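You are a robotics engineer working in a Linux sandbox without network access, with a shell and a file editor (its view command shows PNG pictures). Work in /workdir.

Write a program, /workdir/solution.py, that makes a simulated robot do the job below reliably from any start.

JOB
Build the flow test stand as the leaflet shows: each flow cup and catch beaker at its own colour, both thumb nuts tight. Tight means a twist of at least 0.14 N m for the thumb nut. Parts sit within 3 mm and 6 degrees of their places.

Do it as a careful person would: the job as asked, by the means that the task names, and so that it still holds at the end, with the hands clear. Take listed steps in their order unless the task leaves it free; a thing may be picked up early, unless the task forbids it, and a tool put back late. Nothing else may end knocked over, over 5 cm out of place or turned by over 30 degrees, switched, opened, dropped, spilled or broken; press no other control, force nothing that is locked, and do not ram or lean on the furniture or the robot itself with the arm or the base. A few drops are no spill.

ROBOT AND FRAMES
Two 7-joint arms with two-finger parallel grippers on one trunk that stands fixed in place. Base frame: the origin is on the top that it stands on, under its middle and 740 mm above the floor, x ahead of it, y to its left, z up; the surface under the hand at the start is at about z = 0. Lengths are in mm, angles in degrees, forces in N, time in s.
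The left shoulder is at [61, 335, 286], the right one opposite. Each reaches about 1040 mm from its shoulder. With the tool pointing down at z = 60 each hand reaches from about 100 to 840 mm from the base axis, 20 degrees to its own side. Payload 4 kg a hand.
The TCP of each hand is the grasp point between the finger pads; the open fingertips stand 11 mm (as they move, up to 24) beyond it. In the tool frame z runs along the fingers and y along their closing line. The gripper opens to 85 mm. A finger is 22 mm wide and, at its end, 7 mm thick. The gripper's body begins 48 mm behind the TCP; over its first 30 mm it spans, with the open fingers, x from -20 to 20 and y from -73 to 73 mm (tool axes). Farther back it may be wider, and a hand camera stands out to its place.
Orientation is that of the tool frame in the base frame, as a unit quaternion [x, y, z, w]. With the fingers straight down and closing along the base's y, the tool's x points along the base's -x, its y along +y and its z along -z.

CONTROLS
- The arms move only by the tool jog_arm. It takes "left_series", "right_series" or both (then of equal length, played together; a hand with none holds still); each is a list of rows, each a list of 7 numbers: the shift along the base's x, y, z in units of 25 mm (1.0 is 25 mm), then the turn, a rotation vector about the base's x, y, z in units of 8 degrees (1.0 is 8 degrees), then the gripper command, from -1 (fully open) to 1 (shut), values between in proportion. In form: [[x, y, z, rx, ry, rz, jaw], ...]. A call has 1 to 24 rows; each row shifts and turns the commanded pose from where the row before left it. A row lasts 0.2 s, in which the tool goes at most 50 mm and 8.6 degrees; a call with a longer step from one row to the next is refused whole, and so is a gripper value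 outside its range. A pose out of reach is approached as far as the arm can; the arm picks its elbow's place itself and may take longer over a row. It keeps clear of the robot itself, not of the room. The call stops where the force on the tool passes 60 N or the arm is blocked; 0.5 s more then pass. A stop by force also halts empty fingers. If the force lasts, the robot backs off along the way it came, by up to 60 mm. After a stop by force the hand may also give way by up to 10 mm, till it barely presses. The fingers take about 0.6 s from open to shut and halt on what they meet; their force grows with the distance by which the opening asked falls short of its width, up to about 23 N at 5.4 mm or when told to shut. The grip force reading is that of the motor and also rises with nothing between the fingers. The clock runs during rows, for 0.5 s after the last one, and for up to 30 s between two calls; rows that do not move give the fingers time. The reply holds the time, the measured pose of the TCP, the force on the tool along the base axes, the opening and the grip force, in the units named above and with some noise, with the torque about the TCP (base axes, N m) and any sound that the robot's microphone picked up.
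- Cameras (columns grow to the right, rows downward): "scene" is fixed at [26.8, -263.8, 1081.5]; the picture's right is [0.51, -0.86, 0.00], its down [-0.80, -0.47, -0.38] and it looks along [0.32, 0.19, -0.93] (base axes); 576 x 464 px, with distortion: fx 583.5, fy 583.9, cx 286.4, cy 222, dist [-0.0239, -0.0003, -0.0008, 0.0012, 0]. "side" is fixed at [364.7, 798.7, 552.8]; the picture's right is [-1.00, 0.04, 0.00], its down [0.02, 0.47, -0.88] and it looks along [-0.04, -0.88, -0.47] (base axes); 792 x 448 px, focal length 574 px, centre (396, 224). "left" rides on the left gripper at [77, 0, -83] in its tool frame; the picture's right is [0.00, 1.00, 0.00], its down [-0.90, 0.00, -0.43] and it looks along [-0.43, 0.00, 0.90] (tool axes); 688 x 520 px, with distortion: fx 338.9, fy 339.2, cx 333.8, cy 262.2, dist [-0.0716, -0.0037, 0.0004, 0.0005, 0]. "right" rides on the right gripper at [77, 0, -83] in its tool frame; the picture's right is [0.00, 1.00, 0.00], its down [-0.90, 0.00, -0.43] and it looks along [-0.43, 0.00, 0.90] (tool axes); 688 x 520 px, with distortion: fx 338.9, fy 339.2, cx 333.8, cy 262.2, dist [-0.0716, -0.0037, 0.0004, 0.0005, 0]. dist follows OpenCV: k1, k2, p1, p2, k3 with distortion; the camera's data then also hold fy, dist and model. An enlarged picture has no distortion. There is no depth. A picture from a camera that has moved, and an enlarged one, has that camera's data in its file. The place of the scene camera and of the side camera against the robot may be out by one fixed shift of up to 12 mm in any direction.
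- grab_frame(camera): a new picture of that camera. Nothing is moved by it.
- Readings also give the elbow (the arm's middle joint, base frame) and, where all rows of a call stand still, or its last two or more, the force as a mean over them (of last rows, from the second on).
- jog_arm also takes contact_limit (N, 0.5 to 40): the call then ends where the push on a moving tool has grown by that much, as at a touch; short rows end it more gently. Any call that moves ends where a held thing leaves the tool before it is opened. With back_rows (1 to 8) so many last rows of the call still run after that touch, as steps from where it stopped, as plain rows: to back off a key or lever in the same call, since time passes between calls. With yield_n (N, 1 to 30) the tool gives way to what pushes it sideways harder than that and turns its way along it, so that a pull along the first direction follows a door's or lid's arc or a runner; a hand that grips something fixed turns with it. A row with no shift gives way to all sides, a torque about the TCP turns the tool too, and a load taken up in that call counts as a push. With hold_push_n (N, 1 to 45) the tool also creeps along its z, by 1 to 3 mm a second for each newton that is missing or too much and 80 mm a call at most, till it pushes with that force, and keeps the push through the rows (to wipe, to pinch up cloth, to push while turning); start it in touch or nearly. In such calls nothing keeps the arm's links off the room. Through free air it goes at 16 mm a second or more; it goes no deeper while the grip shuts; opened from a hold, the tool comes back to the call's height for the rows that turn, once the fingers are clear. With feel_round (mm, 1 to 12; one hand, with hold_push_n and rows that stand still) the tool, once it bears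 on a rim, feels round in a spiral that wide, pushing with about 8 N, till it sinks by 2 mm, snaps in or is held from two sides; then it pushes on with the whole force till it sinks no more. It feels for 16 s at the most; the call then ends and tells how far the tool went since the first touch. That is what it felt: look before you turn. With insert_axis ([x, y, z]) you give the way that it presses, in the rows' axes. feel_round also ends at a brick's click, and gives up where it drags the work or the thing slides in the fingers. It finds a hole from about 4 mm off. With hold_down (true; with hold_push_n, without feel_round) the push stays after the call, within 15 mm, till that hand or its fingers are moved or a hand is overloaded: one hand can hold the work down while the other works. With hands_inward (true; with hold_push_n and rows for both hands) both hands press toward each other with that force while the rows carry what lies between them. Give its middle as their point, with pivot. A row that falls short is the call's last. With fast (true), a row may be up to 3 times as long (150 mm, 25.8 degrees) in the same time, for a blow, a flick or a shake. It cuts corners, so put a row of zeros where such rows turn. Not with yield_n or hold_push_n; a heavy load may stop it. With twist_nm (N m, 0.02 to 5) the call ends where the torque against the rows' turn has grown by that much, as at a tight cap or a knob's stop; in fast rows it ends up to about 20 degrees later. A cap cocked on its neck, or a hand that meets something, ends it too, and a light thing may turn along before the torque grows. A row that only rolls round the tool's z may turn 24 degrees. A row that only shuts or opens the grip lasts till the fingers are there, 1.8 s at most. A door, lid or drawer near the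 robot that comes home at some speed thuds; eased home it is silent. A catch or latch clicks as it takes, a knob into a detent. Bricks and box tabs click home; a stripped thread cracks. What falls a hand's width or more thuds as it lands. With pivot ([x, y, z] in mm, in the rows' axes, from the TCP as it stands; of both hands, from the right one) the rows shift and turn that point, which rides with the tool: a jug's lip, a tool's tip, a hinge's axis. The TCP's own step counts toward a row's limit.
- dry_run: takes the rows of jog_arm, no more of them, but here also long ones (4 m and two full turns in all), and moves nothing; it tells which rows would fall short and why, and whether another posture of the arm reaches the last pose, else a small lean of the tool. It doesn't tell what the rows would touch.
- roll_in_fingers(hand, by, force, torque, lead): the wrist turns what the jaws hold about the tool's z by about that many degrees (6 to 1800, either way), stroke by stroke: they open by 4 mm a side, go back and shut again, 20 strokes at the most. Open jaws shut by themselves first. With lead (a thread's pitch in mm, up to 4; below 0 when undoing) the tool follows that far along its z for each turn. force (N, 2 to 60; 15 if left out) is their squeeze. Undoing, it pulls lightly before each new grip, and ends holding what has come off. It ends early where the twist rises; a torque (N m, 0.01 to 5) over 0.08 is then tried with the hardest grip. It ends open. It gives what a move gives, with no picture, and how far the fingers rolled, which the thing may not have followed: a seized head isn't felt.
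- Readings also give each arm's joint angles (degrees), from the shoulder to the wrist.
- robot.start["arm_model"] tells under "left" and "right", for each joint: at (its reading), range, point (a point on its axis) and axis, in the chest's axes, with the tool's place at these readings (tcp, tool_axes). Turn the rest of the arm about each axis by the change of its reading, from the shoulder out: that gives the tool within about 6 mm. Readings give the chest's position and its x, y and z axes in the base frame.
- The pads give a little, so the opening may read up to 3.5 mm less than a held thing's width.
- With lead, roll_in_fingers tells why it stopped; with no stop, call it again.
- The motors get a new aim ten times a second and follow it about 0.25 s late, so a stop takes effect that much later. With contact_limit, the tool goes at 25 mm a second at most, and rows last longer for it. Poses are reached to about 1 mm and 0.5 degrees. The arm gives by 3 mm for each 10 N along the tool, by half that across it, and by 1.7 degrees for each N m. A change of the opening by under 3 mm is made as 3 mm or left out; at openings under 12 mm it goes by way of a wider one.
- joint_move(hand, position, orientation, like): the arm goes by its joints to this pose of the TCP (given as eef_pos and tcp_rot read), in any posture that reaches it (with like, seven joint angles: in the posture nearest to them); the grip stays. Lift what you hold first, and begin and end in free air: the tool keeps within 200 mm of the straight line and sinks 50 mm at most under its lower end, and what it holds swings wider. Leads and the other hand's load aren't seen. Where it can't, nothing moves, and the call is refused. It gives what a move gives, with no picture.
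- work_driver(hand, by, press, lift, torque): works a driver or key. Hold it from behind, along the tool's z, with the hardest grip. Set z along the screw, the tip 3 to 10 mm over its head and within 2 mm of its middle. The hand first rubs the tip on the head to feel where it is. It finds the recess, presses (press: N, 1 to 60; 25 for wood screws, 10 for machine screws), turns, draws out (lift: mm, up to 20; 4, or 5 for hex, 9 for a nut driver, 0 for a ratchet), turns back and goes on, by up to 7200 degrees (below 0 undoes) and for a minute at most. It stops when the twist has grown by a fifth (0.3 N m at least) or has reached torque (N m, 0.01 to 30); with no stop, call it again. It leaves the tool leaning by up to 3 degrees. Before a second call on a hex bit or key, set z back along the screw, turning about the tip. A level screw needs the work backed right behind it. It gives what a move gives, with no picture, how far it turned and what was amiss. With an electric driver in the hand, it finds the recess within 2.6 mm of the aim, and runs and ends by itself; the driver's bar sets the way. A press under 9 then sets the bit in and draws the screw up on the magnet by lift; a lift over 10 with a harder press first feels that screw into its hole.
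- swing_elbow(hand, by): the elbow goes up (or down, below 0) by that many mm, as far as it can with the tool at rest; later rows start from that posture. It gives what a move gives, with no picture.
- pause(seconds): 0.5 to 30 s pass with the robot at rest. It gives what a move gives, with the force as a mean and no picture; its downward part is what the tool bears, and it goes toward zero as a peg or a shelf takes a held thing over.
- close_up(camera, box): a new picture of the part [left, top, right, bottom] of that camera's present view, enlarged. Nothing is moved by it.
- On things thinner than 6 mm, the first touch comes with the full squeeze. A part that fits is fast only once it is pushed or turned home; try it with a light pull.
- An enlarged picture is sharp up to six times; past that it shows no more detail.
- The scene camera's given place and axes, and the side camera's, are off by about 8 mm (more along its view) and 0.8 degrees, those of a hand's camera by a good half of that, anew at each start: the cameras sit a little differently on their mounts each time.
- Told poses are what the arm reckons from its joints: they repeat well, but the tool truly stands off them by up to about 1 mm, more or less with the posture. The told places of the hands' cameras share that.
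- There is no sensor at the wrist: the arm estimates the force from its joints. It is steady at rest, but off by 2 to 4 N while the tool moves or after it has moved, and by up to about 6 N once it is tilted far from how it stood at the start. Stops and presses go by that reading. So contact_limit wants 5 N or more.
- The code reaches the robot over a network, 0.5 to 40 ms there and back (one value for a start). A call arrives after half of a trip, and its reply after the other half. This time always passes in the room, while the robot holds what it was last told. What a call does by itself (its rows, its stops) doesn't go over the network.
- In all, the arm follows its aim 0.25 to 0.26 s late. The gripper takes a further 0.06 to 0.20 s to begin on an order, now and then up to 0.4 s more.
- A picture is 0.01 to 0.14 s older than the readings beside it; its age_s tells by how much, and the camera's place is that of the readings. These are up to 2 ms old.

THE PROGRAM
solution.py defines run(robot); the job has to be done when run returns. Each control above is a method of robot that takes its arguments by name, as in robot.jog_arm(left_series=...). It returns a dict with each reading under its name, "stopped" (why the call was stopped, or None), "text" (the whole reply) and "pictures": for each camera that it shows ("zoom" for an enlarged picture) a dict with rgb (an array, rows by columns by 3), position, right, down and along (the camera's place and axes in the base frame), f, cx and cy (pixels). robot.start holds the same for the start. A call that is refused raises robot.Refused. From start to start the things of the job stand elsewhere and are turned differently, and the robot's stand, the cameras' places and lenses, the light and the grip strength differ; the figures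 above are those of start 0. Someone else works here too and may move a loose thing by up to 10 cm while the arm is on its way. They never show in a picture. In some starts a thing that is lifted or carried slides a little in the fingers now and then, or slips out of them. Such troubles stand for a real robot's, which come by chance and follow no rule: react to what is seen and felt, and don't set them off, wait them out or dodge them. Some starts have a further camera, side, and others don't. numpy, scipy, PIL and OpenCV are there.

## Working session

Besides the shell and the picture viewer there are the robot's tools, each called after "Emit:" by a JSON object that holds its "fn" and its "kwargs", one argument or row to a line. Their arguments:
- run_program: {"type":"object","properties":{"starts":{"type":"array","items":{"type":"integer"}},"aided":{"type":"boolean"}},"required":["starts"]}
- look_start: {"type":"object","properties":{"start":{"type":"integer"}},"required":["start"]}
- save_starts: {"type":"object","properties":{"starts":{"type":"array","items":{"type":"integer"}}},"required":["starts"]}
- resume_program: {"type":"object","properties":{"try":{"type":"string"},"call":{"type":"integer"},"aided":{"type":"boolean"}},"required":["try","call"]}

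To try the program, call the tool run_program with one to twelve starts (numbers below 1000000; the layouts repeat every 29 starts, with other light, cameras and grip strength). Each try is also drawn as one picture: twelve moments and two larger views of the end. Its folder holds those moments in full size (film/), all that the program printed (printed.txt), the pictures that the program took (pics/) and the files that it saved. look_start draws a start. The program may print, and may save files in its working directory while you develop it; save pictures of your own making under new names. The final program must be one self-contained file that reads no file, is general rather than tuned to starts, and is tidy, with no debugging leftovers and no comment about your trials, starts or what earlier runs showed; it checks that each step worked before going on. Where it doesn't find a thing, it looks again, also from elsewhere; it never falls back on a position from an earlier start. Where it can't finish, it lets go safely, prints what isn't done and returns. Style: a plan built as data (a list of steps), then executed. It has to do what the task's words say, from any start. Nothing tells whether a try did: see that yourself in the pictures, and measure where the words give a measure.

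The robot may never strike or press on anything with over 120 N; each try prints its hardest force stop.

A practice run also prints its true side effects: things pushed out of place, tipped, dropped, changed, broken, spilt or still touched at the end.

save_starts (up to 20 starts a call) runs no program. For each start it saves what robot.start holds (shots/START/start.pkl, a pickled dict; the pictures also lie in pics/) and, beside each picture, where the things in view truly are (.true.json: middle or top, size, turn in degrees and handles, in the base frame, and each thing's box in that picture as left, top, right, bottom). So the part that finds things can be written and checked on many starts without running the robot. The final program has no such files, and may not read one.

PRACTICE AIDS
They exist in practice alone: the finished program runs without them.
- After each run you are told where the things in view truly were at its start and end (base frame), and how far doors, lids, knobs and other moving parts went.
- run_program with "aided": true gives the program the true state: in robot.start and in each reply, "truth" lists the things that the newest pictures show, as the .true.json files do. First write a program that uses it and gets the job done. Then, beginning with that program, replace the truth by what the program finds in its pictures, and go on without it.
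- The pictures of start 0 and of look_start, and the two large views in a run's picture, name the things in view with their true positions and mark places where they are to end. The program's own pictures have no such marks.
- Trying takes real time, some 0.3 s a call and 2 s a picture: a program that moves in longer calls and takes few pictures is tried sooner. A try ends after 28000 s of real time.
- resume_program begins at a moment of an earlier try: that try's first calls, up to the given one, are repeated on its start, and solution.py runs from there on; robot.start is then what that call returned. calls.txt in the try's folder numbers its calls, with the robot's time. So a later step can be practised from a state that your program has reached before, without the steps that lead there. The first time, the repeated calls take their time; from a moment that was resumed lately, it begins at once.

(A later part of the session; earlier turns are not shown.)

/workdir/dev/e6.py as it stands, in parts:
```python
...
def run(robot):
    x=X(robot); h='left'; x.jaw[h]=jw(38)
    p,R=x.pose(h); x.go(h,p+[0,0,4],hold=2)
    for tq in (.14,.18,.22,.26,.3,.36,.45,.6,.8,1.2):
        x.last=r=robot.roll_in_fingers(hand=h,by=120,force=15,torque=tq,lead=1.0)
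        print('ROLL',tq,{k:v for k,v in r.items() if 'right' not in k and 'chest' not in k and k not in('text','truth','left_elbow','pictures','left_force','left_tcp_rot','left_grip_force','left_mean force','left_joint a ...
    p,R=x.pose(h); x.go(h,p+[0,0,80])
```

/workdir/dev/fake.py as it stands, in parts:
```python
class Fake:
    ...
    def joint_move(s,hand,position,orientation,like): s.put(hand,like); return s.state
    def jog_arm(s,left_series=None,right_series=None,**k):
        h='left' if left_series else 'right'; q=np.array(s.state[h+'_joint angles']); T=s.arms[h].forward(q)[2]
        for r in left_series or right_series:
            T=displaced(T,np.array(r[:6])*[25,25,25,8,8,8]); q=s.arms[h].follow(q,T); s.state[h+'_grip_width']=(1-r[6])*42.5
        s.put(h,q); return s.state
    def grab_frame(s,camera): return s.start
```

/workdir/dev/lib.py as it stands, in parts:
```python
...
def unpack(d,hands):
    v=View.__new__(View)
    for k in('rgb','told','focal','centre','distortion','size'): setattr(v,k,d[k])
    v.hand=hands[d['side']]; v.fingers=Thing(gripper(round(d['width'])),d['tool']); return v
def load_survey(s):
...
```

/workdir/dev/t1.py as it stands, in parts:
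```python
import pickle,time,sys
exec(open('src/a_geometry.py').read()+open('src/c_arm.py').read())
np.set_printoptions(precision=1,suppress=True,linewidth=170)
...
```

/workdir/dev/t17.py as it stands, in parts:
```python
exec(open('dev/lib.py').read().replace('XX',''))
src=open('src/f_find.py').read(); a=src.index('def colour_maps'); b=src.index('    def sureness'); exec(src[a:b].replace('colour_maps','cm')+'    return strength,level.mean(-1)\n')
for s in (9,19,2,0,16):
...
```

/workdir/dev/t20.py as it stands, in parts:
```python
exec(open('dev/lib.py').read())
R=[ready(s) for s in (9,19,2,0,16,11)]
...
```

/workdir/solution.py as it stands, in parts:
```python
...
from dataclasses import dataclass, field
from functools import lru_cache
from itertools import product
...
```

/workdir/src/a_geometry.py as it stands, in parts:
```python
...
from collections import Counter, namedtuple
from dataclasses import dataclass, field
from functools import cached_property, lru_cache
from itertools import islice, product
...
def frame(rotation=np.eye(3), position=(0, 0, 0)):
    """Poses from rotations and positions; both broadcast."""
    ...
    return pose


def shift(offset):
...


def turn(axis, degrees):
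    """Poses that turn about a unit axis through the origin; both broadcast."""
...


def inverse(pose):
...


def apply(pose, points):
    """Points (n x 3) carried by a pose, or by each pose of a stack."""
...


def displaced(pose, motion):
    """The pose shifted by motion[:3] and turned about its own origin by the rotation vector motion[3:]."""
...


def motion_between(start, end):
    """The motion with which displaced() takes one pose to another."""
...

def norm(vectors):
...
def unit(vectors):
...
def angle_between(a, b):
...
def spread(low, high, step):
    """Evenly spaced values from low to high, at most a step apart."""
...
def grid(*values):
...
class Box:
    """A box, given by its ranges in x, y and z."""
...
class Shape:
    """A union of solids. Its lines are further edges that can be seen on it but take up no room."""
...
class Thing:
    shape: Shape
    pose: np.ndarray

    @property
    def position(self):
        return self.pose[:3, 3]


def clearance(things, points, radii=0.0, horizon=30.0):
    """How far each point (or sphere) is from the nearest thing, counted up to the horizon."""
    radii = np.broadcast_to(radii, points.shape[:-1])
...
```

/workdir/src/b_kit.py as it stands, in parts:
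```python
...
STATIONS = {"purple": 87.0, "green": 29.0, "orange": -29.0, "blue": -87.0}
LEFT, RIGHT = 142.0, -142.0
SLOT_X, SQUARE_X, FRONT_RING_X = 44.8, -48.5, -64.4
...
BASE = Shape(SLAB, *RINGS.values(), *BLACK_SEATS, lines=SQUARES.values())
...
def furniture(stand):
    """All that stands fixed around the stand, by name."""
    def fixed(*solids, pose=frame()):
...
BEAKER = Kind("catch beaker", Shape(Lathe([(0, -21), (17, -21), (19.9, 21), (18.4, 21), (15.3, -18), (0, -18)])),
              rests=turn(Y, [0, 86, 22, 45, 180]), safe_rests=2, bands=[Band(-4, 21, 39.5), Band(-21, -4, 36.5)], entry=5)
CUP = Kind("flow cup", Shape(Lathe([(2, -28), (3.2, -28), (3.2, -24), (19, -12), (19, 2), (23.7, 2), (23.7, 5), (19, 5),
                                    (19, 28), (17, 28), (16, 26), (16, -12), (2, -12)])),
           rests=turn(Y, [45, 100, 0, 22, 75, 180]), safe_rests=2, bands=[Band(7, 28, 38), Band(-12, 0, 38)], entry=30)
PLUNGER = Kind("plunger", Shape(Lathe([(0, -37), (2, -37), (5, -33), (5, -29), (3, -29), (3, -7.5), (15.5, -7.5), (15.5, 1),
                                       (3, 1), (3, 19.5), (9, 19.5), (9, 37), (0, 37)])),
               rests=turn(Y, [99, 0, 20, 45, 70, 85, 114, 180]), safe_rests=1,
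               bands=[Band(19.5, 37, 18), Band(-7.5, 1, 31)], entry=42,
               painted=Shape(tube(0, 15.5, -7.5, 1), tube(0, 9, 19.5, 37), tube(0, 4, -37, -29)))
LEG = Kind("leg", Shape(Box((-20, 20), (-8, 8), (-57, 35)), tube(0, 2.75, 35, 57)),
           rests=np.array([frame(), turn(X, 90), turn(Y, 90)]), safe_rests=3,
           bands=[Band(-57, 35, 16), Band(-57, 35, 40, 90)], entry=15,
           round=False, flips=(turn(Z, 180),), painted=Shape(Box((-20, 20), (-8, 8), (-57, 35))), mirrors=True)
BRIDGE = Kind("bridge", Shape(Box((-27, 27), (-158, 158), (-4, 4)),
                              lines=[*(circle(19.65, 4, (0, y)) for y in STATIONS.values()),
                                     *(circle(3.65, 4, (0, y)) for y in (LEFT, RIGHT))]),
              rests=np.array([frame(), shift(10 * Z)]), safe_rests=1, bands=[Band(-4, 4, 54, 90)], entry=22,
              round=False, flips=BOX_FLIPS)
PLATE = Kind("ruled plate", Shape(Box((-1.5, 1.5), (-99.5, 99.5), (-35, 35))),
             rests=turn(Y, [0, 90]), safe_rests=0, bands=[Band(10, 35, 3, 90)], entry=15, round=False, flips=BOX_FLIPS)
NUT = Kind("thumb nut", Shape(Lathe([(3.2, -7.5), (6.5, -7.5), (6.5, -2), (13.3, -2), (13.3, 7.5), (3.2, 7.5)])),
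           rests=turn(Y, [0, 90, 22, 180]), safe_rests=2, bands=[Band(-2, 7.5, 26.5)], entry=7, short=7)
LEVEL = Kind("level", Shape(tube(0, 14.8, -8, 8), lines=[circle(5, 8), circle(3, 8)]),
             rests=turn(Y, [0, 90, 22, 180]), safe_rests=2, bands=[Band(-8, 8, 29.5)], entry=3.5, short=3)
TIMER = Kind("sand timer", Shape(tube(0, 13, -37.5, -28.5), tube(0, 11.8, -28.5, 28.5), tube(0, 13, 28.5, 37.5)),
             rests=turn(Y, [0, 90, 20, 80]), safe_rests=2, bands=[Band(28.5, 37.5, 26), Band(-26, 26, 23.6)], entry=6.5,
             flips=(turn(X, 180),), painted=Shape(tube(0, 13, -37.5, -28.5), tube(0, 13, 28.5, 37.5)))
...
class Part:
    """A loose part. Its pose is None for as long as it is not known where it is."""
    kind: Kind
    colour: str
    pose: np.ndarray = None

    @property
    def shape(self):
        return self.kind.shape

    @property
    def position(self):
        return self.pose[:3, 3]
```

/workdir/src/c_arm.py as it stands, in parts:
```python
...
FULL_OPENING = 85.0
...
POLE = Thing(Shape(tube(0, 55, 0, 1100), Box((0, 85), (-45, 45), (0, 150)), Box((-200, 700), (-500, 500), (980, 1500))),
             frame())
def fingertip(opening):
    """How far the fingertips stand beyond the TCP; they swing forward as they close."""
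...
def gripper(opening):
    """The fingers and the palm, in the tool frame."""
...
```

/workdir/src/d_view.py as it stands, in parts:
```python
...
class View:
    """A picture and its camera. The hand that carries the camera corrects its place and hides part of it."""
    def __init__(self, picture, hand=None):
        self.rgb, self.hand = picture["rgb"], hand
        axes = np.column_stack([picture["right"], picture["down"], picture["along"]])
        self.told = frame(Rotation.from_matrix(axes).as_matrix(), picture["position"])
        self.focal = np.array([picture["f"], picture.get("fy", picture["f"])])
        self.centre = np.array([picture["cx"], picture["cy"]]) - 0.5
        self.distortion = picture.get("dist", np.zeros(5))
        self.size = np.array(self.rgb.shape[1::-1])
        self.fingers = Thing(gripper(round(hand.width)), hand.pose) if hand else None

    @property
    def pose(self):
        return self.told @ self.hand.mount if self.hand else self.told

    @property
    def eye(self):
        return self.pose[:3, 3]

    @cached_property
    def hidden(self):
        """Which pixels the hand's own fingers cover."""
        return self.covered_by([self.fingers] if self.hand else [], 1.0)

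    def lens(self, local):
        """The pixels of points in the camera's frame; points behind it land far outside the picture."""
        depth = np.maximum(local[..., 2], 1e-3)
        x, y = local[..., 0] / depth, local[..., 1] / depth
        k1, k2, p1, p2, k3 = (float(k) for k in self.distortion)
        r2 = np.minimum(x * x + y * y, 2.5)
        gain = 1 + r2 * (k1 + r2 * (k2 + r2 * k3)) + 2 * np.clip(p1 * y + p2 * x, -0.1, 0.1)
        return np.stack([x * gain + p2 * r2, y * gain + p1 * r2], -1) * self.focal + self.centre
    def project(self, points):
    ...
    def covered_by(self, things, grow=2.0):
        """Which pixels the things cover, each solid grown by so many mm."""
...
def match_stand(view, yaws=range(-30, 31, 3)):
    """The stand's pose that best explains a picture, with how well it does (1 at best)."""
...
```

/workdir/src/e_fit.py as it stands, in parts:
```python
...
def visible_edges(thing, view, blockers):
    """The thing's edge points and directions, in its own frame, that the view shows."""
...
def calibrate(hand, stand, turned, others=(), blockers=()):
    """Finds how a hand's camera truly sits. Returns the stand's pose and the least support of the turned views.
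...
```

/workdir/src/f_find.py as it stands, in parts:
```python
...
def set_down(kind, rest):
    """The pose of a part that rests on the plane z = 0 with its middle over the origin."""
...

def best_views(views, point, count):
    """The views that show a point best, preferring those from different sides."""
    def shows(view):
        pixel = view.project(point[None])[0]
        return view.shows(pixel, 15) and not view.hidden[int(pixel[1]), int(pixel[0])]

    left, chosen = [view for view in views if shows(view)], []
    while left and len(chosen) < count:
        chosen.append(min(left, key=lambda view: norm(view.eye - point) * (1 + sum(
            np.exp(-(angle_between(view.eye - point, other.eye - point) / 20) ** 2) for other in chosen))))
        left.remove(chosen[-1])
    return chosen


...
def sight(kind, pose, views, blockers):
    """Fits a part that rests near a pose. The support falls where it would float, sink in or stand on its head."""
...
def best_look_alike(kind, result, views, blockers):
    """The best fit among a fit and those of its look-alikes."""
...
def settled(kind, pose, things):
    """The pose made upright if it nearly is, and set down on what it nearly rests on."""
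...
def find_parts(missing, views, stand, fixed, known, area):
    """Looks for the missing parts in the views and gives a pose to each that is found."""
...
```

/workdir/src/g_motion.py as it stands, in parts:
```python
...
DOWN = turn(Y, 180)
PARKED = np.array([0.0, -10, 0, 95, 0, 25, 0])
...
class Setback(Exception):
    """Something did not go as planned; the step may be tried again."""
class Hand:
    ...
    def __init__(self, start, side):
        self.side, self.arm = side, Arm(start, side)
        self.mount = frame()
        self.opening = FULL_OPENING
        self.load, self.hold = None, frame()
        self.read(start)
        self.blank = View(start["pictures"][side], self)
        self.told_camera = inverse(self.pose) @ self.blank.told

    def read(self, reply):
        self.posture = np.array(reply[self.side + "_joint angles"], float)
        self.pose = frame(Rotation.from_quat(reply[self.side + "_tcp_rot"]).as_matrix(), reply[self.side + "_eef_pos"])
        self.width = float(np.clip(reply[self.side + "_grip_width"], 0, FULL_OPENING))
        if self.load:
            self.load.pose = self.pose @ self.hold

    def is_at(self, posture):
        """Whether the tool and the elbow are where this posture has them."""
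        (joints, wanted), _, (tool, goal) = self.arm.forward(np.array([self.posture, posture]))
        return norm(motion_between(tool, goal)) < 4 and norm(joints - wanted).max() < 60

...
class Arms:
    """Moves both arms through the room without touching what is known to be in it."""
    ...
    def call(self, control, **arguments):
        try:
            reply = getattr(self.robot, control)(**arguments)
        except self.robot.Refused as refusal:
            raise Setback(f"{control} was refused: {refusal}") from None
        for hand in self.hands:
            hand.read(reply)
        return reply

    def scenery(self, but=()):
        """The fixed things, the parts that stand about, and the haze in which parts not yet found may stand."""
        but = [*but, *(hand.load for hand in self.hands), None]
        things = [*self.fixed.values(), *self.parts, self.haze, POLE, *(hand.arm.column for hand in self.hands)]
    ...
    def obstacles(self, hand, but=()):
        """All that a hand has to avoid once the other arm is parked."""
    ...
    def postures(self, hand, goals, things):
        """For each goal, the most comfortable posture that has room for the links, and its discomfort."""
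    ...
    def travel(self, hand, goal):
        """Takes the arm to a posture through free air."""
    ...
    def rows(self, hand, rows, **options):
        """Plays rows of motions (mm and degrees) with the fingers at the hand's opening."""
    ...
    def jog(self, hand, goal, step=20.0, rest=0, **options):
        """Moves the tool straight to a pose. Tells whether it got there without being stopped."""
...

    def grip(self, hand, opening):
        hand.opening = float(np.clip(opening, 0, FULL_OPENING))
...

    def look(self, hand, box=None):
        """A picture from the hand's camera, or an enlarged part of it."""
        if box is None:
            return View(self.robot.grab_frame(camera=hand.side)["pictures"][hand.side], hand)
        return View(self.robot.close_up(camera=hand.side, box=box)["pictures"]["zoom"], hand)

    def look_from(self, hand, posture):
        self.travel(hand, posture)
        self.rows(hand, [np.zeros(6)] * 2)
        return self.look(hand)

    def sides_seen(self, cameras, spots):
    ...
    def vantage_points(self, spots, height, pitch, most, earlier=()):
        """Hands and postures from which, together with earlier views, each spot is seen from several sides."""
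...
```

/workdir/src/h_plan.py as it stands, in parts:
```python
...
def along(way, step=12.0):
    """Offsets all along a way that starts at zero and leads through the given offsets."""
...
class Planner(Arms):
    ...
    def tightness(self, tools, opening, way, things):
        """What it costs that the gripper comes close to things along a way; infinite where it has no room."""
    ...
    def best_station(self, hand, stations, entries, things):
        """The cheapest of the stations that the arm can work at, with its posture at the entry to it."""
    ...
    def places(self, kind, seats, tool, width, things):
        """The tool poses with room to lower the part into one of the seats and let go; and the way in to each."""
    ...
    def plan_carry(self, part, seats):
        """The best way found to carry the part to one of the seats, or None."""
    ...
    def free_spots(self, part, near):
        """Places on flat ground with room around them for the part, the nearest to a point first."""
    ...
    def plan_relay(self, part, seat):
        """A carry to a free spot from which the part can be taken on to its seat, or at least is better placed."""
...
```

```bash
cd /workdir && python3 - <<'EOF'
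s=open('src/g_motion.py').read()
s=s.replace('''        for hand in self.hands:
            hand.read(reply)
        return reply
''','''        for hand in self.hands:
            before = hand.width
            hand.read(reply)
            if hand.load and hand.width < 0.5 * before:
                raise Setback(f"the {hand.lose().kind.name} slipped out of the fingers")
        return reply
''')
s=s.replace('''    def is_at(self, posture):''','''    def lose(self):
        """Notes that the load is no longer in the fingers, and returns it."""
        part, self.load = self.load, None
        part.forget()
        return part

    def is_at(self, posture):''')
s=s.replace('''    def grip(self, hand, opening):''','''    def home_in(self, hand, goal):
        """Takes the tool to a pose close by and makes up for what the arm falls short."""
        self.jog(hand, goal, rest=2)
        for _ in range(2):
            left = motion_between(hand.pose, goal)
            if norm(left[:3]) > 0.25 or norm(left[3:]) > 0.12:
                self.jog(hand, goal, rest=2)

    def grip(self, hand, opening):''')
s=s.replace('''    def look(self, hand, box=None):
        """A picture from the hand's camera, or an enlarged part of it."""
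        if box is None:
            return View(self.robot.grab_frame(camera=hand.side)["pictures"][hand.side], hand)
        return View(self.robot.close_up(camera=hand.side, box=box)["pictures"]["zoom"], hand)

    def look_from(self, hand, posture):
        self.travel(hand, posture)
        self.rows(hand, [np.zeros(6)] * 2)
        return self.look(hand)
''','''    def look(self, hand):
        return View(self.robot.grab_frame(camera=hand.side)["pictures"][hand.side], hand)

    def look_from(self, hand, posture, opening=FULL_OPENING):
        self.travel(hand, posture)
        hand.opening = opening
        self.rows(hand, [np.zeros(6)] * (2 if hand.load or abs(opening - hand.width) < 3 else 5))
        return self.look(hand)
''')
open('src/g_motion.py','w').write(s)
s=open('src/b_kit.py').read()
s=s.replace('''    pose: np.ndarray = None

''','''    pose: np.ndarray = None
    last_seen: np.ndarray = None

    def forget(self):
        self.last_seen, self.pose = self.position, None

''')
open('src/b_kit.py','w').write(s)
s=open('src/f_find.py').read()
s=s.replace('''def best_views(''','''def twin(kind, pose, like):
    """Of the poses in which a part looks as it does in this one, the nearest to another."""
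    pose = max((pose @ flip for flip in (frame(), *kind.flips)), key=lambda pose: np.sum((pose * like)[:3, 2 * kind.round:3]))
    if kind.round:
        swing = unit(np.cross(like[:3, 2], pose[:3, 2])) * angle_between(like[:3, 2], pose[:3, 2])
        return displaced(like, np.append((pose - like)[:3, 3], swing))
    return pose


def best_views(''')
open('src/f_find.py','w').write(s)
EOF
cat > src/i_build.py <<'EOF'


# ---------------------------------------------------------------------------------------------
# Finding out where things are
# ---------------------------------------------------------------------------------------------

class Surveyor(Planner):
    """Keeps track of the stand and the parts by looking at them."""

    def survey(self):
        """Finds the stand, how the hands' cameras sit, and the parts."""
        pictures = self.robot.start["pictures"]
        for _ in range(3):
            matches = [match_stand(View(pictures[camera])) for camera in ("left", "right", "scene")]
            score, stand = max(matches, key=lambda match: match[0] + 0.25 * (match is not matches[2] and match[0] > 0.55))
            if score > 0.35:
                break
            pictures = {camera: self.robot.grab_frame(camera=camera)["pictures"][camera] for camera in ("left", "right", "scene")}
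        else:
            raise Setback("the base of the stand is not to be seen")
        self.fixed = furniture(stand)
        self.haze = Thing(Shape(Box((-400, 400), (-600, 600), (0, 130))), stand)
        turned = {hand: self.calibration_views(hand) for hand in self.hands}
        views = self.look_over(self.table_spots(), 270, 100, 12)
        stands = [calibrate(hand, self.stand, turned[hand], [view for view in views if view.hand is hand])[0]
                  for hand in self.hands]
        self.fixed = furniture(displaced(stands[0], motion_between(*stands) / 2))
        self.find_on_table(views + sum(turned.values(), []))
        self.haze = None

    def calibration_views(self, hand):
        """Calibrates a hand's camera on the base, and returns the views that it took for that."""
        for place in ((-15, 0, 175), (-15, 40, 190), (-15, -40, 190), (-50, 0, 210)):
            tool = self.stand @ shift(place) @ turn(Z, [180]) @ DOWN
            (posture,), (discomfort,) = self.postures(hand, tool, self.obstacles(hand))
            if np.isfinite(discomfort):
                views = [self.look_from(hand, np.append(posture[:6], roll)) for roll in (-120, 0, 120)]
                stand, support = calibrate(hand, self.stand, views)
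                if support > 0.45:
                    self.fixed = furniture(stand)
                    return views
        raise Setback(f"the {hand.side} camera does not show the base clearly")

    def table_spots(self, middle=(0, 0), reach=1000):
        spots = grid(spread(-320, 320, 40), spread(-560, 560, 40), [20.0])
        spots = apply(self.stand, spots[(abs(spots[:, :2] - middle[:2]) < reach).all(1)])
        return spots[clearance([POLE, *(hand.arm.column for hand in self.hands)], spots) > 5]

    def look_over(self, spots, height, pitch, count, earlier=()):
        return [self.look_from(*vantage) for vantage in self.vantage_points(spots, height, pitch, count, earlier)]

    def missing(self):
        return [part for part in self.parts if part.pose is None]

    def find_in(self, views, middle=(0, 0), reach=1000):
        """Looks for the missing parts in a square of the table. The big ones go first, as they hide others."""
        area = np.clip([np.subtract(middle[:2], reach), np.add(middle[:2], reach)], (-380, -596), (380, 596))
        for kinds in ([BRIDGE], [PLATE], None):
            missing = [part for part in self.missing() if (part.kind in kinds if kinds else part.kind not in (BRIDGE, PLATE))]
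            known = [thing for thing in self.scenery([self.haze]) if thing not in self.fixed.values()]
            if missing:
                find_parts(missing, views, self.stand, self.fixed, known, area)

    def find_on_table(self, views):
        self.find_in(views)
        for height in (230, 190):
            if self.missing():
                views += self.look_over(self.table_spots(), height, 80, 5, views)
                self.find_in(views)

    def search(self, part):
        """Looks for a part around where it was last seen, then all over the table."""
        if part.last_seen is not None:
            middle, views = apply(inverse(self.stand), part.last_seen[None])[0], []
            for reach, height in ((130, 200), (220, 240)):
                if part.pose is None:
                    views += self.look_over(self.table_spots(middle, reach), height, 70, 4, views)
                    self.find_in(views, middle, reach + 40)
        if part.pose is None:
            self.find_on_table(self.look_over(self.table_spots(), 270, 100, 12))
        if part.pose is None:
            raise Setback(f"the {part.kind.name} is not to be found")

    def confirm(self, part, view):
        """Corrects the pose of a part that lies loose from a close view of it."""
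        things = self.scenery([part])
        result = best_look_alike(part.kind, sight(part.kind, part.pose, [view], things), [view], things)
        result = fit(Thing(part.shape, result.pose), [view], things, (8, 8, 0.3, 5, 5, 8), (2, 1.3, 0.8))
        if result.support < 0.45:
            part.forget()
            raise Setback(f"the {part.kind.name} is not where it was")
        part.pose = twin(part.kind, settled(part.kind, result.pose, things), part.pose)

    def measure_hold(self, hand, view):
        """Finds how the load sits in the fingers."""
        part, tool = hand.load, view.told @ inverse(hand.told_camera)

        def fitted(hold):
            return fit(Thing(part.shape, tool @ hold), [view], (), (4, 0.5, 4, 0.5, 6, 0.5), (3, 2, 1.3, 0.8, 0.6, 0.5), tool[:3, :3])

        result = fitted(hand.hold)
        if result.support < 0.6:
            slides = [shift((x, 0, z)) @ turn(Y, angle) for x, z, angle in product((-7, 0, 7), (-4, 4, 12), (-15, 0, 15))]
            result = max([result, *(fitted(slide @ hand.hold) for slide in slides)], key=lambda result: result.support)
        if result.support < 0.35:
            raise Setback(f"the {part.kind.name} cannot be made out in the fingers")
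        hand.hold = inverse(tool) @ result.pose
        part.pose = hand.pose @ hand.hold

    def drift(self, view, hosts, but=()):
        """How the base, and then each part that carries the seat, stands off its place in this view."""
        blockers = self.scenery(but) + [hand.load for hand in self.hands if hand.load]
        drift = frame()
        for host in (self.fixed["base"], *hosts):
            others = [Thing(thing.shape, drift @ thing.pose) for thing in blockers if thing is not host]
            big = host.shape.bounds.high.max() > 100
            doubt = (2, 2, 1 if big else 0.05, 0.005, 0.005, 0.3 if big else 0.005)
            result = fit(Thing(host.shape, drift @ host.pose), [view], others, doubt, (3, 2, 1.3, 0.8, 0.6))
            if result.support > 0.4 and result.edges > 25:
                drift = result.pose @ inverse(host.pose)
        return drift


# ---------------------------------------------------------------------------------------------
# The work
# ---------------------------------------------------------------------------------------------

ATTEMPTS = 6
TOUCH = 9.0
HOVER = 8.0
TWIST = 0.3


class Builder(Surveyor):
    """Carries out the steps of the plan."""

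    def __init__(self, robot, plan):
        super().__init__(robot)
        self.parts = [Part(step.kind, step.colour) for step in plan if step.action is Builder.put]
        self.built = {}

    def seat(self, step):
        """Where the step's part is let go."""
        return self.stand @ shift(step.place + step.kind.short * Z)

    def hosts(self, step):
        """The built parts that carry the step's part."""
        return [min((part for part in self.built.values() if part.kind is kind),
                    key=lambda part: norm(part.position - self.seat(step)[:3, 3])) for kind in step.hosts]

    def perform(self, step):
        """Carries out a step, trying again after setbacks. Tells whether it is done."""
        for _ in range(ATTEMPTS):
            try:
                step.action(self, step)
                return True
            except Setback as setback:
                print(f"{step.text}: {setback}")
                self.make_safe()
        return False

    def put(self, step):
        """Fetches a part, by way of a free spot if it lies awkwardly, and lowers it into its seat."""
        for _ in range(4):
            part, carry, direct = self.choose(step)
            if self.reach_for(part, carry):
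                if direct:
                    return self.insert(carry.hand, step, carry.place)
                self.lay_down(carry.hand, carry.place)
        raise Setback("the part could not be brought within reach")

    def choose(self, step):
        """The loose part to use, the way to carry it, and whether that leads straight to the seat."""
        loose = [part for part in self.parts
                 if (part.kind, part.colour) == (step.kind, step.colour) and part not in self.built.values()]
        for part in loose:
            if part.pose is None and (part.last_seen is not None or len(loose) == 1):
                self.search(part)
        loose = [part for part in loose if part.pose is not None]
        carries = [(self.plan_carry(part, self.seat(step)[None]), part) for part in loose]
        if any(carry for carry, _ in carries):
            carry, part = min((pair for pair in carries if pair[0]), key=lambda pair: pair[0].cost)
            return part, carry, True
        for part in loose:
            carry = self.plan_relay(part, self.seat(step))
            if carry:
                return part, carry, False
        for part in loose:
            part.forget()
        raise Setback("no grip on the part has room")

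    def reach_for(self, part, carry):
        """Picks the part up. Tells False if a close look calls for a new plan first."""
        hand, grip, pick, planned = carry.hand, carry.grip, carry.pick, part.pose
        self.confirm(part, self.look_from(hand, pick.posture, pick.opening))
        tool = part.pose @ inverse(planned) @ pick.tool
        change, entry = motion_between(pick.tool, tool), -grip.standoff * tool[:3, 2]
        cramped = np.isinf(self.tightness(tool[None], pick.opening, along([entry]), self.scenery([part]))[0])
        if cramped or norm(change[:3]) > 10 or norm(change[3:]) > 12:
            return False
        self.home_in(hand, shift(entry * (1 - 20 / grip.standoff)) @ tool)
        if not self.jog(hand, tool, step=5, contact_limit=7) and norm((tool - hand.pose)[:3, 3]) > 2.5:
            part.forget()
            raise Setback("the fingers met something on their way in")
        self.grip(hand, 0)
        if not grip.width - min(5, grip.width / 2) < hand.width < grip.width + 2.5:
            self.grip(hand, pick.opening)
            part.forget()
            raise Setback(f"the fingers did not close on the {part.kind.name}")
        hand.load, hand.hold = part, inverse(hand.pose) @ tool @ inverse(tool) @ part.pose
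        start = hand.pose
        for offset in pick.way:
            if not self.jog(hand, shift(offset) @ start, step=5, contact_limit=20):
                raise Setback(f"the {part.kind.name} is caught on something")
        return True

    def tool_for(self, hand, seat):
        """The tool's pose that has the load in a seat."""
        return twin(hand.load.kind, seat, hand.load.pose) @ inverse(hand.hold)

    def lower(self, hand, seat):
        """Lowers the load until it bears. Returns how far above the seat that is."""
        self.jog(hand, shift((seat[2, 3] - hand.load.position[2] - 2) * Z) @ hand.pose, step=3, contact_limit=TOUCH)
        return hand.load.position[2] - seat[2, 3]

    def let_go(self, hand, rise):
        """Opens the fingers a little, takes them straight up and returns the view from there."""
        part, hand.load = hand.load, None
        self.grip(hand, hand.width + 2 + SLACK)
        self.jog(hand, shift(rise * Z) @ hand.pose, step=10)
        hand.opening = min(hand.opening + 30, FULL_OPENING)
        self.rows(hand, [np.zeros(6)] * 3)
        return part, self.look(hand)

    def lay_down(self, hand, place):
        """Sets the load down on a free spot."""
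        seat = place.tool @ hand.hold
        self.measure_hold(hand, self.look_from(hand, place.posture, 0))
        self.jog(hand, shift(10 * Z) @ self.tool_for(hand, seat))
        self.lower(hand, seat)
        self.confirm(*self.let_go(hand, HEADROOM + 20))

    def insert(self, hand, step, place):
        """Lines the load up with its seat as the camera sees both, lowers it home and checks it there."""
        part, seat, hosts = hand.load, self.seat(step), self.hosts(step)
        self.measure_hold(hand, self.look_from(hand, place.posture, 0))
        for attempt in range(4):
            for _ in range(3):
                hover = shift((part.kind.entry + HOVER) * Z) @ self.tool_for(hand, seat)
                self.home_in(hand, hover)
                view = self.look(hand)
                self.measure_hold(hand, view)
                seat = self.drift(view, hosts) @ self.seat(step)
                hover = shift((part.kind.entry + HOVER) * Z) @ self.tool_for(hand, seat)
                if norm(motion_between(hand.pose, hover)) < 4:
                    break
            self.home_in(hand, hover)
            if self.lower(hand, seat) > 2.5:
                self.rows(hand, [np.zeros(6)] * 2, hold_push_n=TOUCH, feel_round=2 + attempt, insert_axis=[0, 0, -1])
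                self.lower(hand, seat)
            if part.position[2] - seat[2, 3] <= 2.5:
                break
            self.jog(hand, shift((hover - hand.pose)[2, 3] * Z) @ hand.pose, step=5)
        else:
            raise Setback("the part does not go in")
        self.check(step, *self.let_go(hand, part.kind.entry + HEADROOM))

    def check(self, step, part, view):
        """Counts a part as built in if the view shows it in its seat."""
        home = twin(part.kind, self.stand @ shift(step.place + (NUT.short * Z if part.kind is NUT else 0)), part.pose)
        drift, things = self.drift(view, self.hosts(step), [part]), self.scenery([part])
        result = fit(Thing(part.shape, drift @ home), [view], things, (3, 3, 3, 4, 4, 4), (3, 2, 1.3, 0.8, 0.6))
        error = motion_between(drift @ home, twin(part.kind, result.pose, home))
        if result.support < 0.45 or norm(error[:3]) > 3 or norm(error[3:]) > 6:
            part.pose = result.pose
            self.confirm(part, view)
            raise Setback("the part does not sit in its place")
        part.pose, self.built[step.place] = home, part

    def tighten(self, step):
        """Runs a nut down its stud until the twist is there, and tries it once more."""
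        nut = self.built[step.place]
        grip = shift((1 + fingertip(NUT.bands[0].width)) * Z) @ DOWN
        stations = self.places(NUT, nut.pose[None], grip, NUT.bands[0].width + 10, self.scenery([nut]))
        options = [(self.best_station(hand, *stations, self.obstacles(hand, [nut])), hand) for hand in self.hands]
        station, hand = min((pair for pair in options if pair[0]), key=lambda pair: pair[0].cost + pair[1].is_at(PARKED))
        view = self.look_from(hand, station.posture, station.opening)
        result = fit(nut, [view], self.scenery(), (2, 2, 3, 0.02, 0.02, 0.02), (3, 2, 1.3, 0.8, 0.6))
        tool = shift(result.pose[:3, 3] - nut.position) @ station.tool
        self.home_in(hand, shift(15 * Z) @ tool)
        self.jog(hand, tool, step=5, contact_limit=7)
        tight = 0
        for _ in range(8):
            reply = self.call("roll_in_fingers", hand=hand.side, by=1800, force=15, torque=TWIST, lead=1.0)
            tight = tight + 1 if "torque asked" in (reply["stopped"] or "") else 0
            if tight == 2:
                break
        self.jog(hand, shift(HEADROOM * Z) @ hand.pose, step=10)
        view = self.look(hand)
        nut.pose = self.stand @ shift(step.place)
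        result = fit(Thing(nut.shape, self.drift(view, self.hosts(step), [nut]) @ nut.pose), [view], self.scenery([nut]),
                     (2, 2, 3, 0.02, 0.02, 0.02), (3, 2, 1.3, 0.8, 0.6))
        if tight < 2:
            raise Setback("the nut does not come tight")

    def make_safe(self):
        """Sets down what the hands hold and takes them up into free air."""
        for hand in self.hands:
            try:
                if hand.pose[2, 3] < 190:
                    self.jog(hand, shift(40 * Z) @ hand.pose, step=5, contact_limit=15)
                if hand.load:
                    self.set_aside(hand)
            except Setback as setback:
                print(f"while clearing the {hand.side} hand: {setback}")

    def set_aside(self, hand):
        part = hand.load
        for spot, rest in product(islice(self.free_spots(part, part.position), 6), range(part.kind.safe_rests or 1)):
            stops = shift(spot) @ turn(Z, np.arange(0, 360, 45)) @ set_down(part.kind, rest)
            stations = self.places(part.kind, stops, inverse(hand.hold), hand.width + 2, self.scenery())
            place = self.best_station(hand, *stations, self.obstacles(hand))
            if place:
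                return self.lay_down(hand, place)
        raise Setback("there is no place to set the part down")


Step = namedtuple("Step", "text action kind colour place hosts", defaults=[()])
SIDES = {"left": LEFT, "right": RIGHT}
PLAN = [
    Step("ruled plate into its slots", Builder.put, PLATE, "grey", (SLOT_X, 0, 58)),
    *(Step(f"{colour} beaker into its ring", Builder.put, BEAKER, colour, (0, y, 44)) for colour, y in STATIONS.items()),
    *(Step(f"{side} leg into its socket", Builder.put, LEG, "grey", (0, y, 80)) for side, y in SIDES.items()),
    Step("bridge onto the studs", Builder.put, BRIDGE, "grey", (0, 0, 119)),
    *(Step(f"{side} thumb nut {text}", action, NUT, "brass", (0, y, 130.5), (BRIDGE, LEG))
      for side, y in SIDES.items() for text, action in (("onto its stud", Builder.put), ("tight", Builder.tighten))),
    *(Step(f"{colour} cup into the bridge", Builder.put, CUP, colour, (0, y, 121), (BRIDGE,)) for colour, y in STATIONS.items()),
    *(Step(f"plunger into the {colour} cup", Builder.put, PLUNGER, "grey", (0, y, 146), (BRIDGE, CUP))
      for colour, y in STATIONS.items()),
    Step("sand timer into the right front ring", Builder.put, TIMER, "red", (FRONT_RING_X, RIGHT, 60.5)),
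    Step("level into the left front ring", Builder.put, LEVEL, "lime", (FRONT_RING_X, LEFT, 31)),
]


def run(robot):
    builder, left = Builder(robot, PLAN), list(PLAN)
    try:
        builder.survey()
        while left and builder.perform(left[0]):
            left.pop(0)
        for hand in builder.hands:
            builder.travel(hand, PARKED)
    except Setback as setback:
        print(setback)
    print("Not done: " + "; ".join(step.text for step in left) if left else "The stand is built.")
EOF
cat > dev/hook.py <<'EOF'
# ---- development hooks
import pickle,builtins,time,sys,traceback,os
np.set_printoptions(precision=2,suppress=True,linewidth=200)
LOG=open('log.txt','w'); DEV={'n':0,'t':0,'B':None,'k':0,'fits':[],'step':''}
def log(*a): builtins.print(f"[{DEV['n']} {DEV['t']:.0f}s]",*a,file=LOG,flush=True)
def print(*a): log('PRINT',*a); builtins.print(*a)
def _rel(p): return apply(inverse(DEV['B'].stand),np.array([p]))[0].round(1)
class _Robot:
    def __init__(s,r): s.r=r; s.start=r.start; s.Refused=r.Refused
    def __getattr__(s,name):
        def f(**k):
            try: r=getattr(s.r,name)(**k)
            except s.Refused as e: log('REFUSED',name,e); raise
            DEV['n']+=1; DEV['t']=r.get('time_s',DEV['t'])
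            side=k.get('hand') or ('left' if 'left_series' in k else 'right')
            if name=='roll_in_fingers' or 'feel_round' in k: log(name,r['stopped'],r.get('fingers rolled'),r[side+'_eef_pos'],r[side+'_grip_width'],r[side+'_joint angles'][6],r[side+'_force'])
            elif r.get('stopped'): log(name,'STOP',r['stopped'][:110],r[side+'_force'])
            if 'sound' in r.get('text','').lower() or 'heard' in r.get('text','').lower(): log('SOUND',[l for l in r['text'].split('\n') if 'sound' in l.lower() or 'heard' in l.lower()])
            return r
        return f
def _pack(v): return dict(told=v.told,focal=v.focal,centre=v.centre,distortion=v.distortion,size=v.size,side=v.hand.side,width=v.devwidth,tool=v.fingers.pose,n=v.devn)
_look=Arms.look
def _l(self,hand):
    v=_look(self,hand); v.devn=DEV['n']; v.devwidth=hand.width; v.devp=_pack(v); pickle.dump(v.devp,open('views.pkl','ab')); return v
Arms.look=_l
def _crop(v,t,half,label,blockers=()):
    size=300; c=t.pose[:3,3]; u=v.project(c[None])[0]; r=min(half*v.focal[0]/max((c-v.eye)@v.pose[:3,2],30),330); k=size/2/r
    if r>=330: u=v.size/2
    M=np.array([[k,0,size/2-k*u[0]],[0,k,size/2-k*u[1]]]); im=cv2.warpAffine(v.rgb,M,(size,size),flags=cv2.INTER_LINEAR); im=(255*(im/255.)**.7).astype(np.uint8)
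    p,_=visible_edges(t,v,blockers)
    for x,y in np.rint(v.project(apply(t.pose,p))*k+M[:,2]).astype(int):
        if 0<=x<size and 0<=y<size: im[y:y+1,x:x+2]=(255,0,0)
    cv2.putText(im,label,(2,12),0,.42,(255,255,0)); DEV['k']+=1; cv2.imwrite(f"c{DEV['n']:04d}_{DEV['k']:03d}.jpg",im[...,::-1],[1,85])
_fit=fit; NAMES={k.shape:k.name for k in(BEAKER,CUP,PLUNGER,LEG,BRIDGE,PLATE,NUT,LEVEL,TIMER)}; NAMES[BASE]='base'
def fit(thing,views,blockers=(),*a,**k):
    r=_fit(thing,views,blockers,*a,**k); f=sys._getframe(1); who=f.f_code.co_name
    if who in('confirm','fitted','drift','check','tighten','final_check','inspect') and len(views)==1:
        if who=='fitted' and sys._getframe(2).f_code.co_name!='measure_hold': return r
        m=motion_between(thing.pose,r.pose); v=views[0]
        if who=='fitted': R=v.fingers.pose[:3,:3]; m=np.r_[m[:3]@R,m[3:]@R]
        log('   ',who,NAMES[thing.shape],f'sup {r.support:.2f} n {r.edges}',m)
        pickle.dump(dict(n=v.devn,who=who,name=NAMES[thing.shape],start=thing.pose,pose=r.pose,args=a,support=r.support,blockers=[(NAMES[b.shape],b.pose) for b in blockers if b.shape in NAMES and b is not thing],mount=v.hand.mount),open('fits.pkl','ab'))
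        if who!='drift' or thing.shape is not BASE or r.support<.5: _crop(v,Thing(thing.shape,r.pose),thing.shape.bounds.high.max()*1.5+8,f"{v.devn} {who} {r.support:.2f}",[b for b in blockers if b is not thing])
    return r
def _wrap(cls,name,after=None,before=None):
    g=getattr(cls,name)
    def f(self,*a,**k):
        DEV['B']=self; t0=time.process_time()
        if before: before(self,*a,**k)
        r=g(self,*a,**k)
        if after: after(self,r,time.process_time()-t0,*a,**k)
        return r
    setattr(cls,name,f)
def _parts(B): return ' | '.join(f"{p.colour[:2]} {p.kind.name.split()[-1][:4]} "+('NONE' if p.pose is None else f"{_rel(p.position).round().astype(int).tolist()} t{angle_between(p.pose[:3,2],Z):.0f} s{getattr(p,'score',0):.2f}") for p in B.parts if p in DEV['miss'])
def _state(B): pickle.dump(dict(stand=B.stand,mounts=[h.mount for h in B.hands],poses=[p.pose for p in B.parts],built={k:B.parts.index(p) for k,p in B.built.items()},n=DEV['n']),open('states.pkl','ab'))
_wrap(Builder,'find_in',lambda B,r,t,views,*a:(log(f'found {len(views)}v {t:.0f}s',_parts(B)),pickle.dump(dict(views=[v.devn for v in views],args=a,before=DEV['before'],after=[p.pose for p in B.parts],stand=B.stand,mounts=[h.mount for h in B.hands]),open('finds.pkl','ab'))),lambda B,*a:DEV.update(miss=B.missing(),before=[p.pose for p in B.parts]))
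_wrap(Builder,'perform',None,lambda B,s:(log('==== STEP',s.text),_state(B)))
_wrap(Builder,'choose',lambda B,r,t,s:log(f'plan {t:.1f}s',r[1].hand.side,'direct' if r[2] else 'RELAY',f'cost {r[1].cost:.1f} at',_rel(r[0].position),f'tilt {angle_between(r[0].pose[:3,2],Z):.0f} slant {angle_between(r[1].pick.tool[:3,2],-Z):.0f}/{angle_between(r[1].place.tool[:3,2],-Z):.0f} w {r[1].grip.width} open {r[1].pick.opening} way',len(r[1].pick.way),'to',_rel(r[1].place.tool[:3,3])))
_wrap(Builder,'reach_for',lambda B,r,t,p,c:log('reached',r,c.hand.width))
_wrap(Builder,'lower',lambda B,r,t,h,s:log(f'lowered {r:.1f}','off',(h.load.position-s[:3,3])[:2]))
_wrap(Builder,'home_in',lambda B,r,t,h,g:log('    homed',DEV['n']-DEV['h0'],motion_between(g,h.pose)),lambda B,h,g:DEV.update(h0=DEV['n']))
_run=run
def run(robot):
    try: _run(_Robot(robot))
    except Exception: log(traceback.format_exc()); raise
    log('CPU',time.process_time())
EOF
cat build.py; python3 - <<'EOF'
s=open('/workdir/src/d_view.py').read()
s=s.replace('''        """Which pixels the hand's own fingers cover."""''','''        """Which pixels the hand's own fingers cover."""''')
EOF
python3 build.py dev/hook.py && python3 -c "import solution" && rm -f log.txt
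```

```text
"""python3 build.py [dev files...]: concatenates src/*.py (and the dev files) into solution.py"""
import glob,sys
open('solution.py','w').write(''.join(open(f).read() for f in sorted(glob.glob('src/*.py'))+sys.argv[1:]))
```

```bash
cd /workdir && python3 - <<'EOF'
s=open('src/i_build.py').read()
s=s.replace("hand.load, hand.hold = part, inverse(hand.pose) @ tool @ inverse(tool) @ part.pose","hand.load, hand.hold = part, inverse(tool) @ part.pose")
open('src/i_build.py','w').write(s)
s=open('src/d_view.py').read()
s=s.replace('''    @cached_property
    def hidden(self):
        """Which pixels the hand's own fingers cover."""
        return self.covered_by([self.fingers] if self.hand else [], 1.0)
''','''    @property
    def hidden(self):
        """Which pixels the hand's own fingers cover, as its camera is now known to sit."""
        if self.mask is None or self.mask[0] is not self.hand.mount:
            self.mask = self.hand.mount, self.covered_by([self.fingers], 1.0)
        return self.mask[1]
''')
s=s.replace('''        self.fingers = Thing(gripper(round(hand.width)), hand.pose) if hand else None
''','''        self.fingers = Thing(gripper(round(hand.width)), hand.pose) if hand else None
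        self.mask = None
''')
open('src/d_view.py','w').write(s)
s=open('src/a_geometry.py').read()
s=s.replace("from functools import cached_property, lru_cache","from functools import lru_cache").replace("import dataclass, field","import dataclass")
open('src/a_geometry.py','w').write(s)
s=open('dev/lib.py').read()
s=s.replace("v.hand=hands[d['side']];","v.mask=None; v.hand=hands[d['side']];")
open('dev/lib.py','w').write(s)
EOF
python3 build.py dev/hook.py
```

```text
(no output)
```

Emit:
{"fn": "run_program", "kwargs": {
  "starts": [1,19]
}}

```text
start 1: the program crashed; ended at 311 s after 146 calls; force stops 0; side effects: none; picture: runs/014_start1/film.png
truly, at the start (base frame, mm): stand leg middle [407.0, -479.0, 66.0], turned 146.0 degrees; stand leg middle [435.0, -317.0, 66.0], turned -86.0 degrees; cup bridge middle [443.0, -40.0, 23.0], turned -90.0 degrees; catch beaker middle [361.0, -275.0, 30.0], turned -90.0 degrees; flow cup middle [237.0, 312.0, 30.0], turned 11.0 degrees; cup plunger middle [122.0, 267.0, 37.0], turned 15.0 degrees; catch beaker middle [189.0, -285.0, 30.0], turned -57.0 degrees; flow cup middle [393.0, 299.0, 37.0], turned 28.0 degrees; cup plunger middle [284.0, 391.0, 24.0], turned 95.0 degrees; catch beaker middle [437.0, -275.0, 30.0], turned -90.0 degrees; flow cup middle [133.0, 177.0, 22.0], turned -12.0 degrees; cup plunger middle [439.0, 389.0, 24.0], turned 108.0 degrees; catch beaker middle [285.0, -275.0, 30.0], turned -90.0 degrees; flow cup middle [361.0, 195.0, 39.0], turned -90.0 degrees; cup plunger middle [357.0, 408.0, 37.0], turned -60.0 degrees; ruled plate middle [323.0, -430.0, 44.0], turned 0.0 degrees
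truly, at the end (base frame, mm): stand leg middle [407.0, -479.0, 66.0], turned 146.0 degrees; stand leg middle [435.0, -317.0, 66.0], turned -86.0 degrees; cup bridge middle [443.0, -40.0, 23.0], turned -90.0 degrees; catch beaker middle [361.0, -275.0, 30.0], turned -90.0 degrees; flow cup middle [237.0, 312.0, 30.0], turned 11.0 degrees; cup plunger middle [122.0, 267.0, 37.0], turned 15.0 degrees; catch beaker middle [189.0, -285.0, 30.0], turned -57.0 degrees; flow cup middle [393.0, 299.0, 37.0], turned 28.0 degrees; cup plunger middle [284.0, 391.0, 24.0], turned 95.0 degrees; catch beaker middle [437.0, -275.0, 30.0], turned -90.0 degrees; flow cup middle [133.0, 177.0, 22.0], turned -12.0 degrees; cup plunger middle [439.0, 389.0, 24.0], turned 108.0 degrees; catch beaker middle [285.0, -275.0, 30.0], turned -90.0 degrees; flow cup middle [361.0, 195.0, 39.0], turned -90.0 degrees; cup plunger middle [357.0, 408.0, 37.0], turned -60.0 degrees; ruled plate middle [343.0, -48.0, 66.0], turned 90.0 degrees
Traceback (most recent call last):
  File "solution.py", line 1857, in run
    try: _run(_Robot(robot))
         ~~~~^^^^^^^^^^^^^^^
  File "solution.py", line 1787, in run
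    while left and builder.perform(left[0]):
                   ~~~~~~~~~~~~~~~^^^^^^^^^
  File "solution.py", line 1843, in f
    r=g(self,*a,**k)
  File "solution.py", line 1593, in perform
    step.action(self, step)
    ~~~~~~~~~~~^^^^^^^^^^^^
  File "solution.py", line 1606, in put
    return self.insert(carry.hand, step, carry.place)
           ~~~~~~~~~~~^^^^^^^^^^^^^^^^^^^^^^^^^^^^^^^
  File "solution.py", line 1704, in insert
    self.check(step, *self.let_go(hand, part.kind.entry + HEADROOM))
    ~~~~~~~~~~^^^^^^^^^^^^^^^^^^^^^^^^^^^^^^^^^^^^^^^^^^^^^^^^^^^^^^
  File "solution.py", line 1708, in check
    home = twin(part.kind, self.stand @ shift(step.place + (NUT.short * Z if part.kind is NUT else 0)), part.pose)
                                              ~~~~~~~~~~~^~~~~~~~~~~~~~~~~~~~~~~~~~~~~~~~~~~~~~~~~~~~
TypeError: can only concatenate tuple (not "int") to tuple

start 19: the program crashed; ended at 266 s after 122 calls; force stops 0; side effects: none; picture: runs/014_start19/film.png
truly, at the start (base frame, mm): stand leg middle [391.0, -425.0, 66.0], turned -91.0 degrees; stand leg middle [452.0, -335.0, 66.0], turned -111.0 degrees; cup bridge middle [493.0, 10.0, 23.0], turned -90.0 degrees; catch beaker middle [384.0, -216.0, 30.0], turned 140.0 degrees; flow cup middle [335.0, 245.0, 39.0], turned -90.0 degrees; cup plunger middle [183.0, 391.0, 37.0], turned -66.0 degrees; catch beaker middle [155.0, -169.0, 18.0], turned -79.0 degrees; flow cup middle [487.0, 245.0, 39.0], turned -90.0 degrees; cup plunger middle [260.0, 213.0, 49.0], turned -162.0 degrees; catch beaker middle [504.0, -244.0, 30.0], turned -1.0 degrees; flow cup middle [149.0, 217.0, 28.0], turned -173.0 degrees; cup plunger middle [385.0, 470.0, 15.0], turned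 -150.0 degrees; catch beaker middle [295.0, -197.0, 30.0], turned 54.0 degrees; flow cup middle [411.0, 245.0, 39.0], turned -90.0 degrees; cup plunger middle [498.0, 422.0, 24.0], turned 97.0 degrees; ruled plate middle [373.0, -380.0, 44.0], turned 0.0 degrees
truly, at the end (base frame, mm): stand leg middle [391.0, -425.0, 66.0], turned -91.0 degrees; stand leg middle [452.0, -335.0, 66.0], turned -111.0 degrees; cup bridge middle [493.0, 10.0, 23.0], turned -90.0 degrees; catch beaker middle [384.0, -216.0, 30.0], turned 140.0 degrees; flow cup middle [335.0, 245.0, 39.0], turned -90.0 degrees; cup plunger middle [183.0, 391.0, 37.0], turned -66.0 degrees; catch beaker middle [155.0, -169.0, 18.0], turned -79.0 degrees; flow cup middle [487.0, 245.0, 39.0], turned -90.0 degrees; cup plunger middle [260.0, 211.0, 48.0], turned -164.0 degrees; catch beaker middle [504.0, -244.0, 30.0], turned -1.0 degrees; flow cup middle [149.0, 217.0, 28.0], turned -173.0 degrees; cup plunger middle [385.0, 470.0, 15.0], turned -150.0 degrees; catch beaker middle [295.0, -197.0, 30.0], turned 54.0 degrees; flow cup middle [411.0, 245.0, 39.0], turned -90.0 degrees; cup plunger middle [498.0, 422.0, 24.0], turned 97.0 degrees; ruled plate middle [393.0, 11.0, 58.0], turned -90.0 degrees
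Traceback (most recent call last):
  File "solution.py", line 1857, in run
    try: _run(_Robot(robot))
         ~~~~^^^^^^^^^^^^^^^
  File "solution.py", line 1787, in run
    while left and builder.perform(left[0]):
                   ~~~~~~~~~~~~~~~^^^^^^^^^
  File "solution.py", line 1843, in f
    r=g(self,*a,**k)
  File "solution.py", line 1593, in perform
    step.action(self, step)
    ~~~~~~~~~~~^^^^^^^^^^^^
  File "solution.py", line 1606, in put
    return self.insert(carry.hand, step, carry.place)
           ~~~~~~~~~~~^^^^^^^^^^^^^^^^^^^^^^^^^^^^^^^
  File "solution.py", line 1704, in insert
    self.check(step, *self.let_go(hand, part.kind.entry + HEADROOM))
    ~~~~~~~~~~^^^^^^^^^^^^^^^^^^^^^^^^^^^^^^^^^^^^^^^^^^^^^^^^^^^^^^
  File "solution.py", line 1708, in check
    home = twin(part.kind, self.stand @ shift(step.place + (NUT.short * Z if part.kind is NUT else 0)), part.pose)
                                              ~~~~~~~~~~~^~~~~~~~~~~~~~~~~~~~~~~~~~~~~~~~~~~~~~~~~~~~
TypeError: can only concatenate tuple (not "int") to tuple
```

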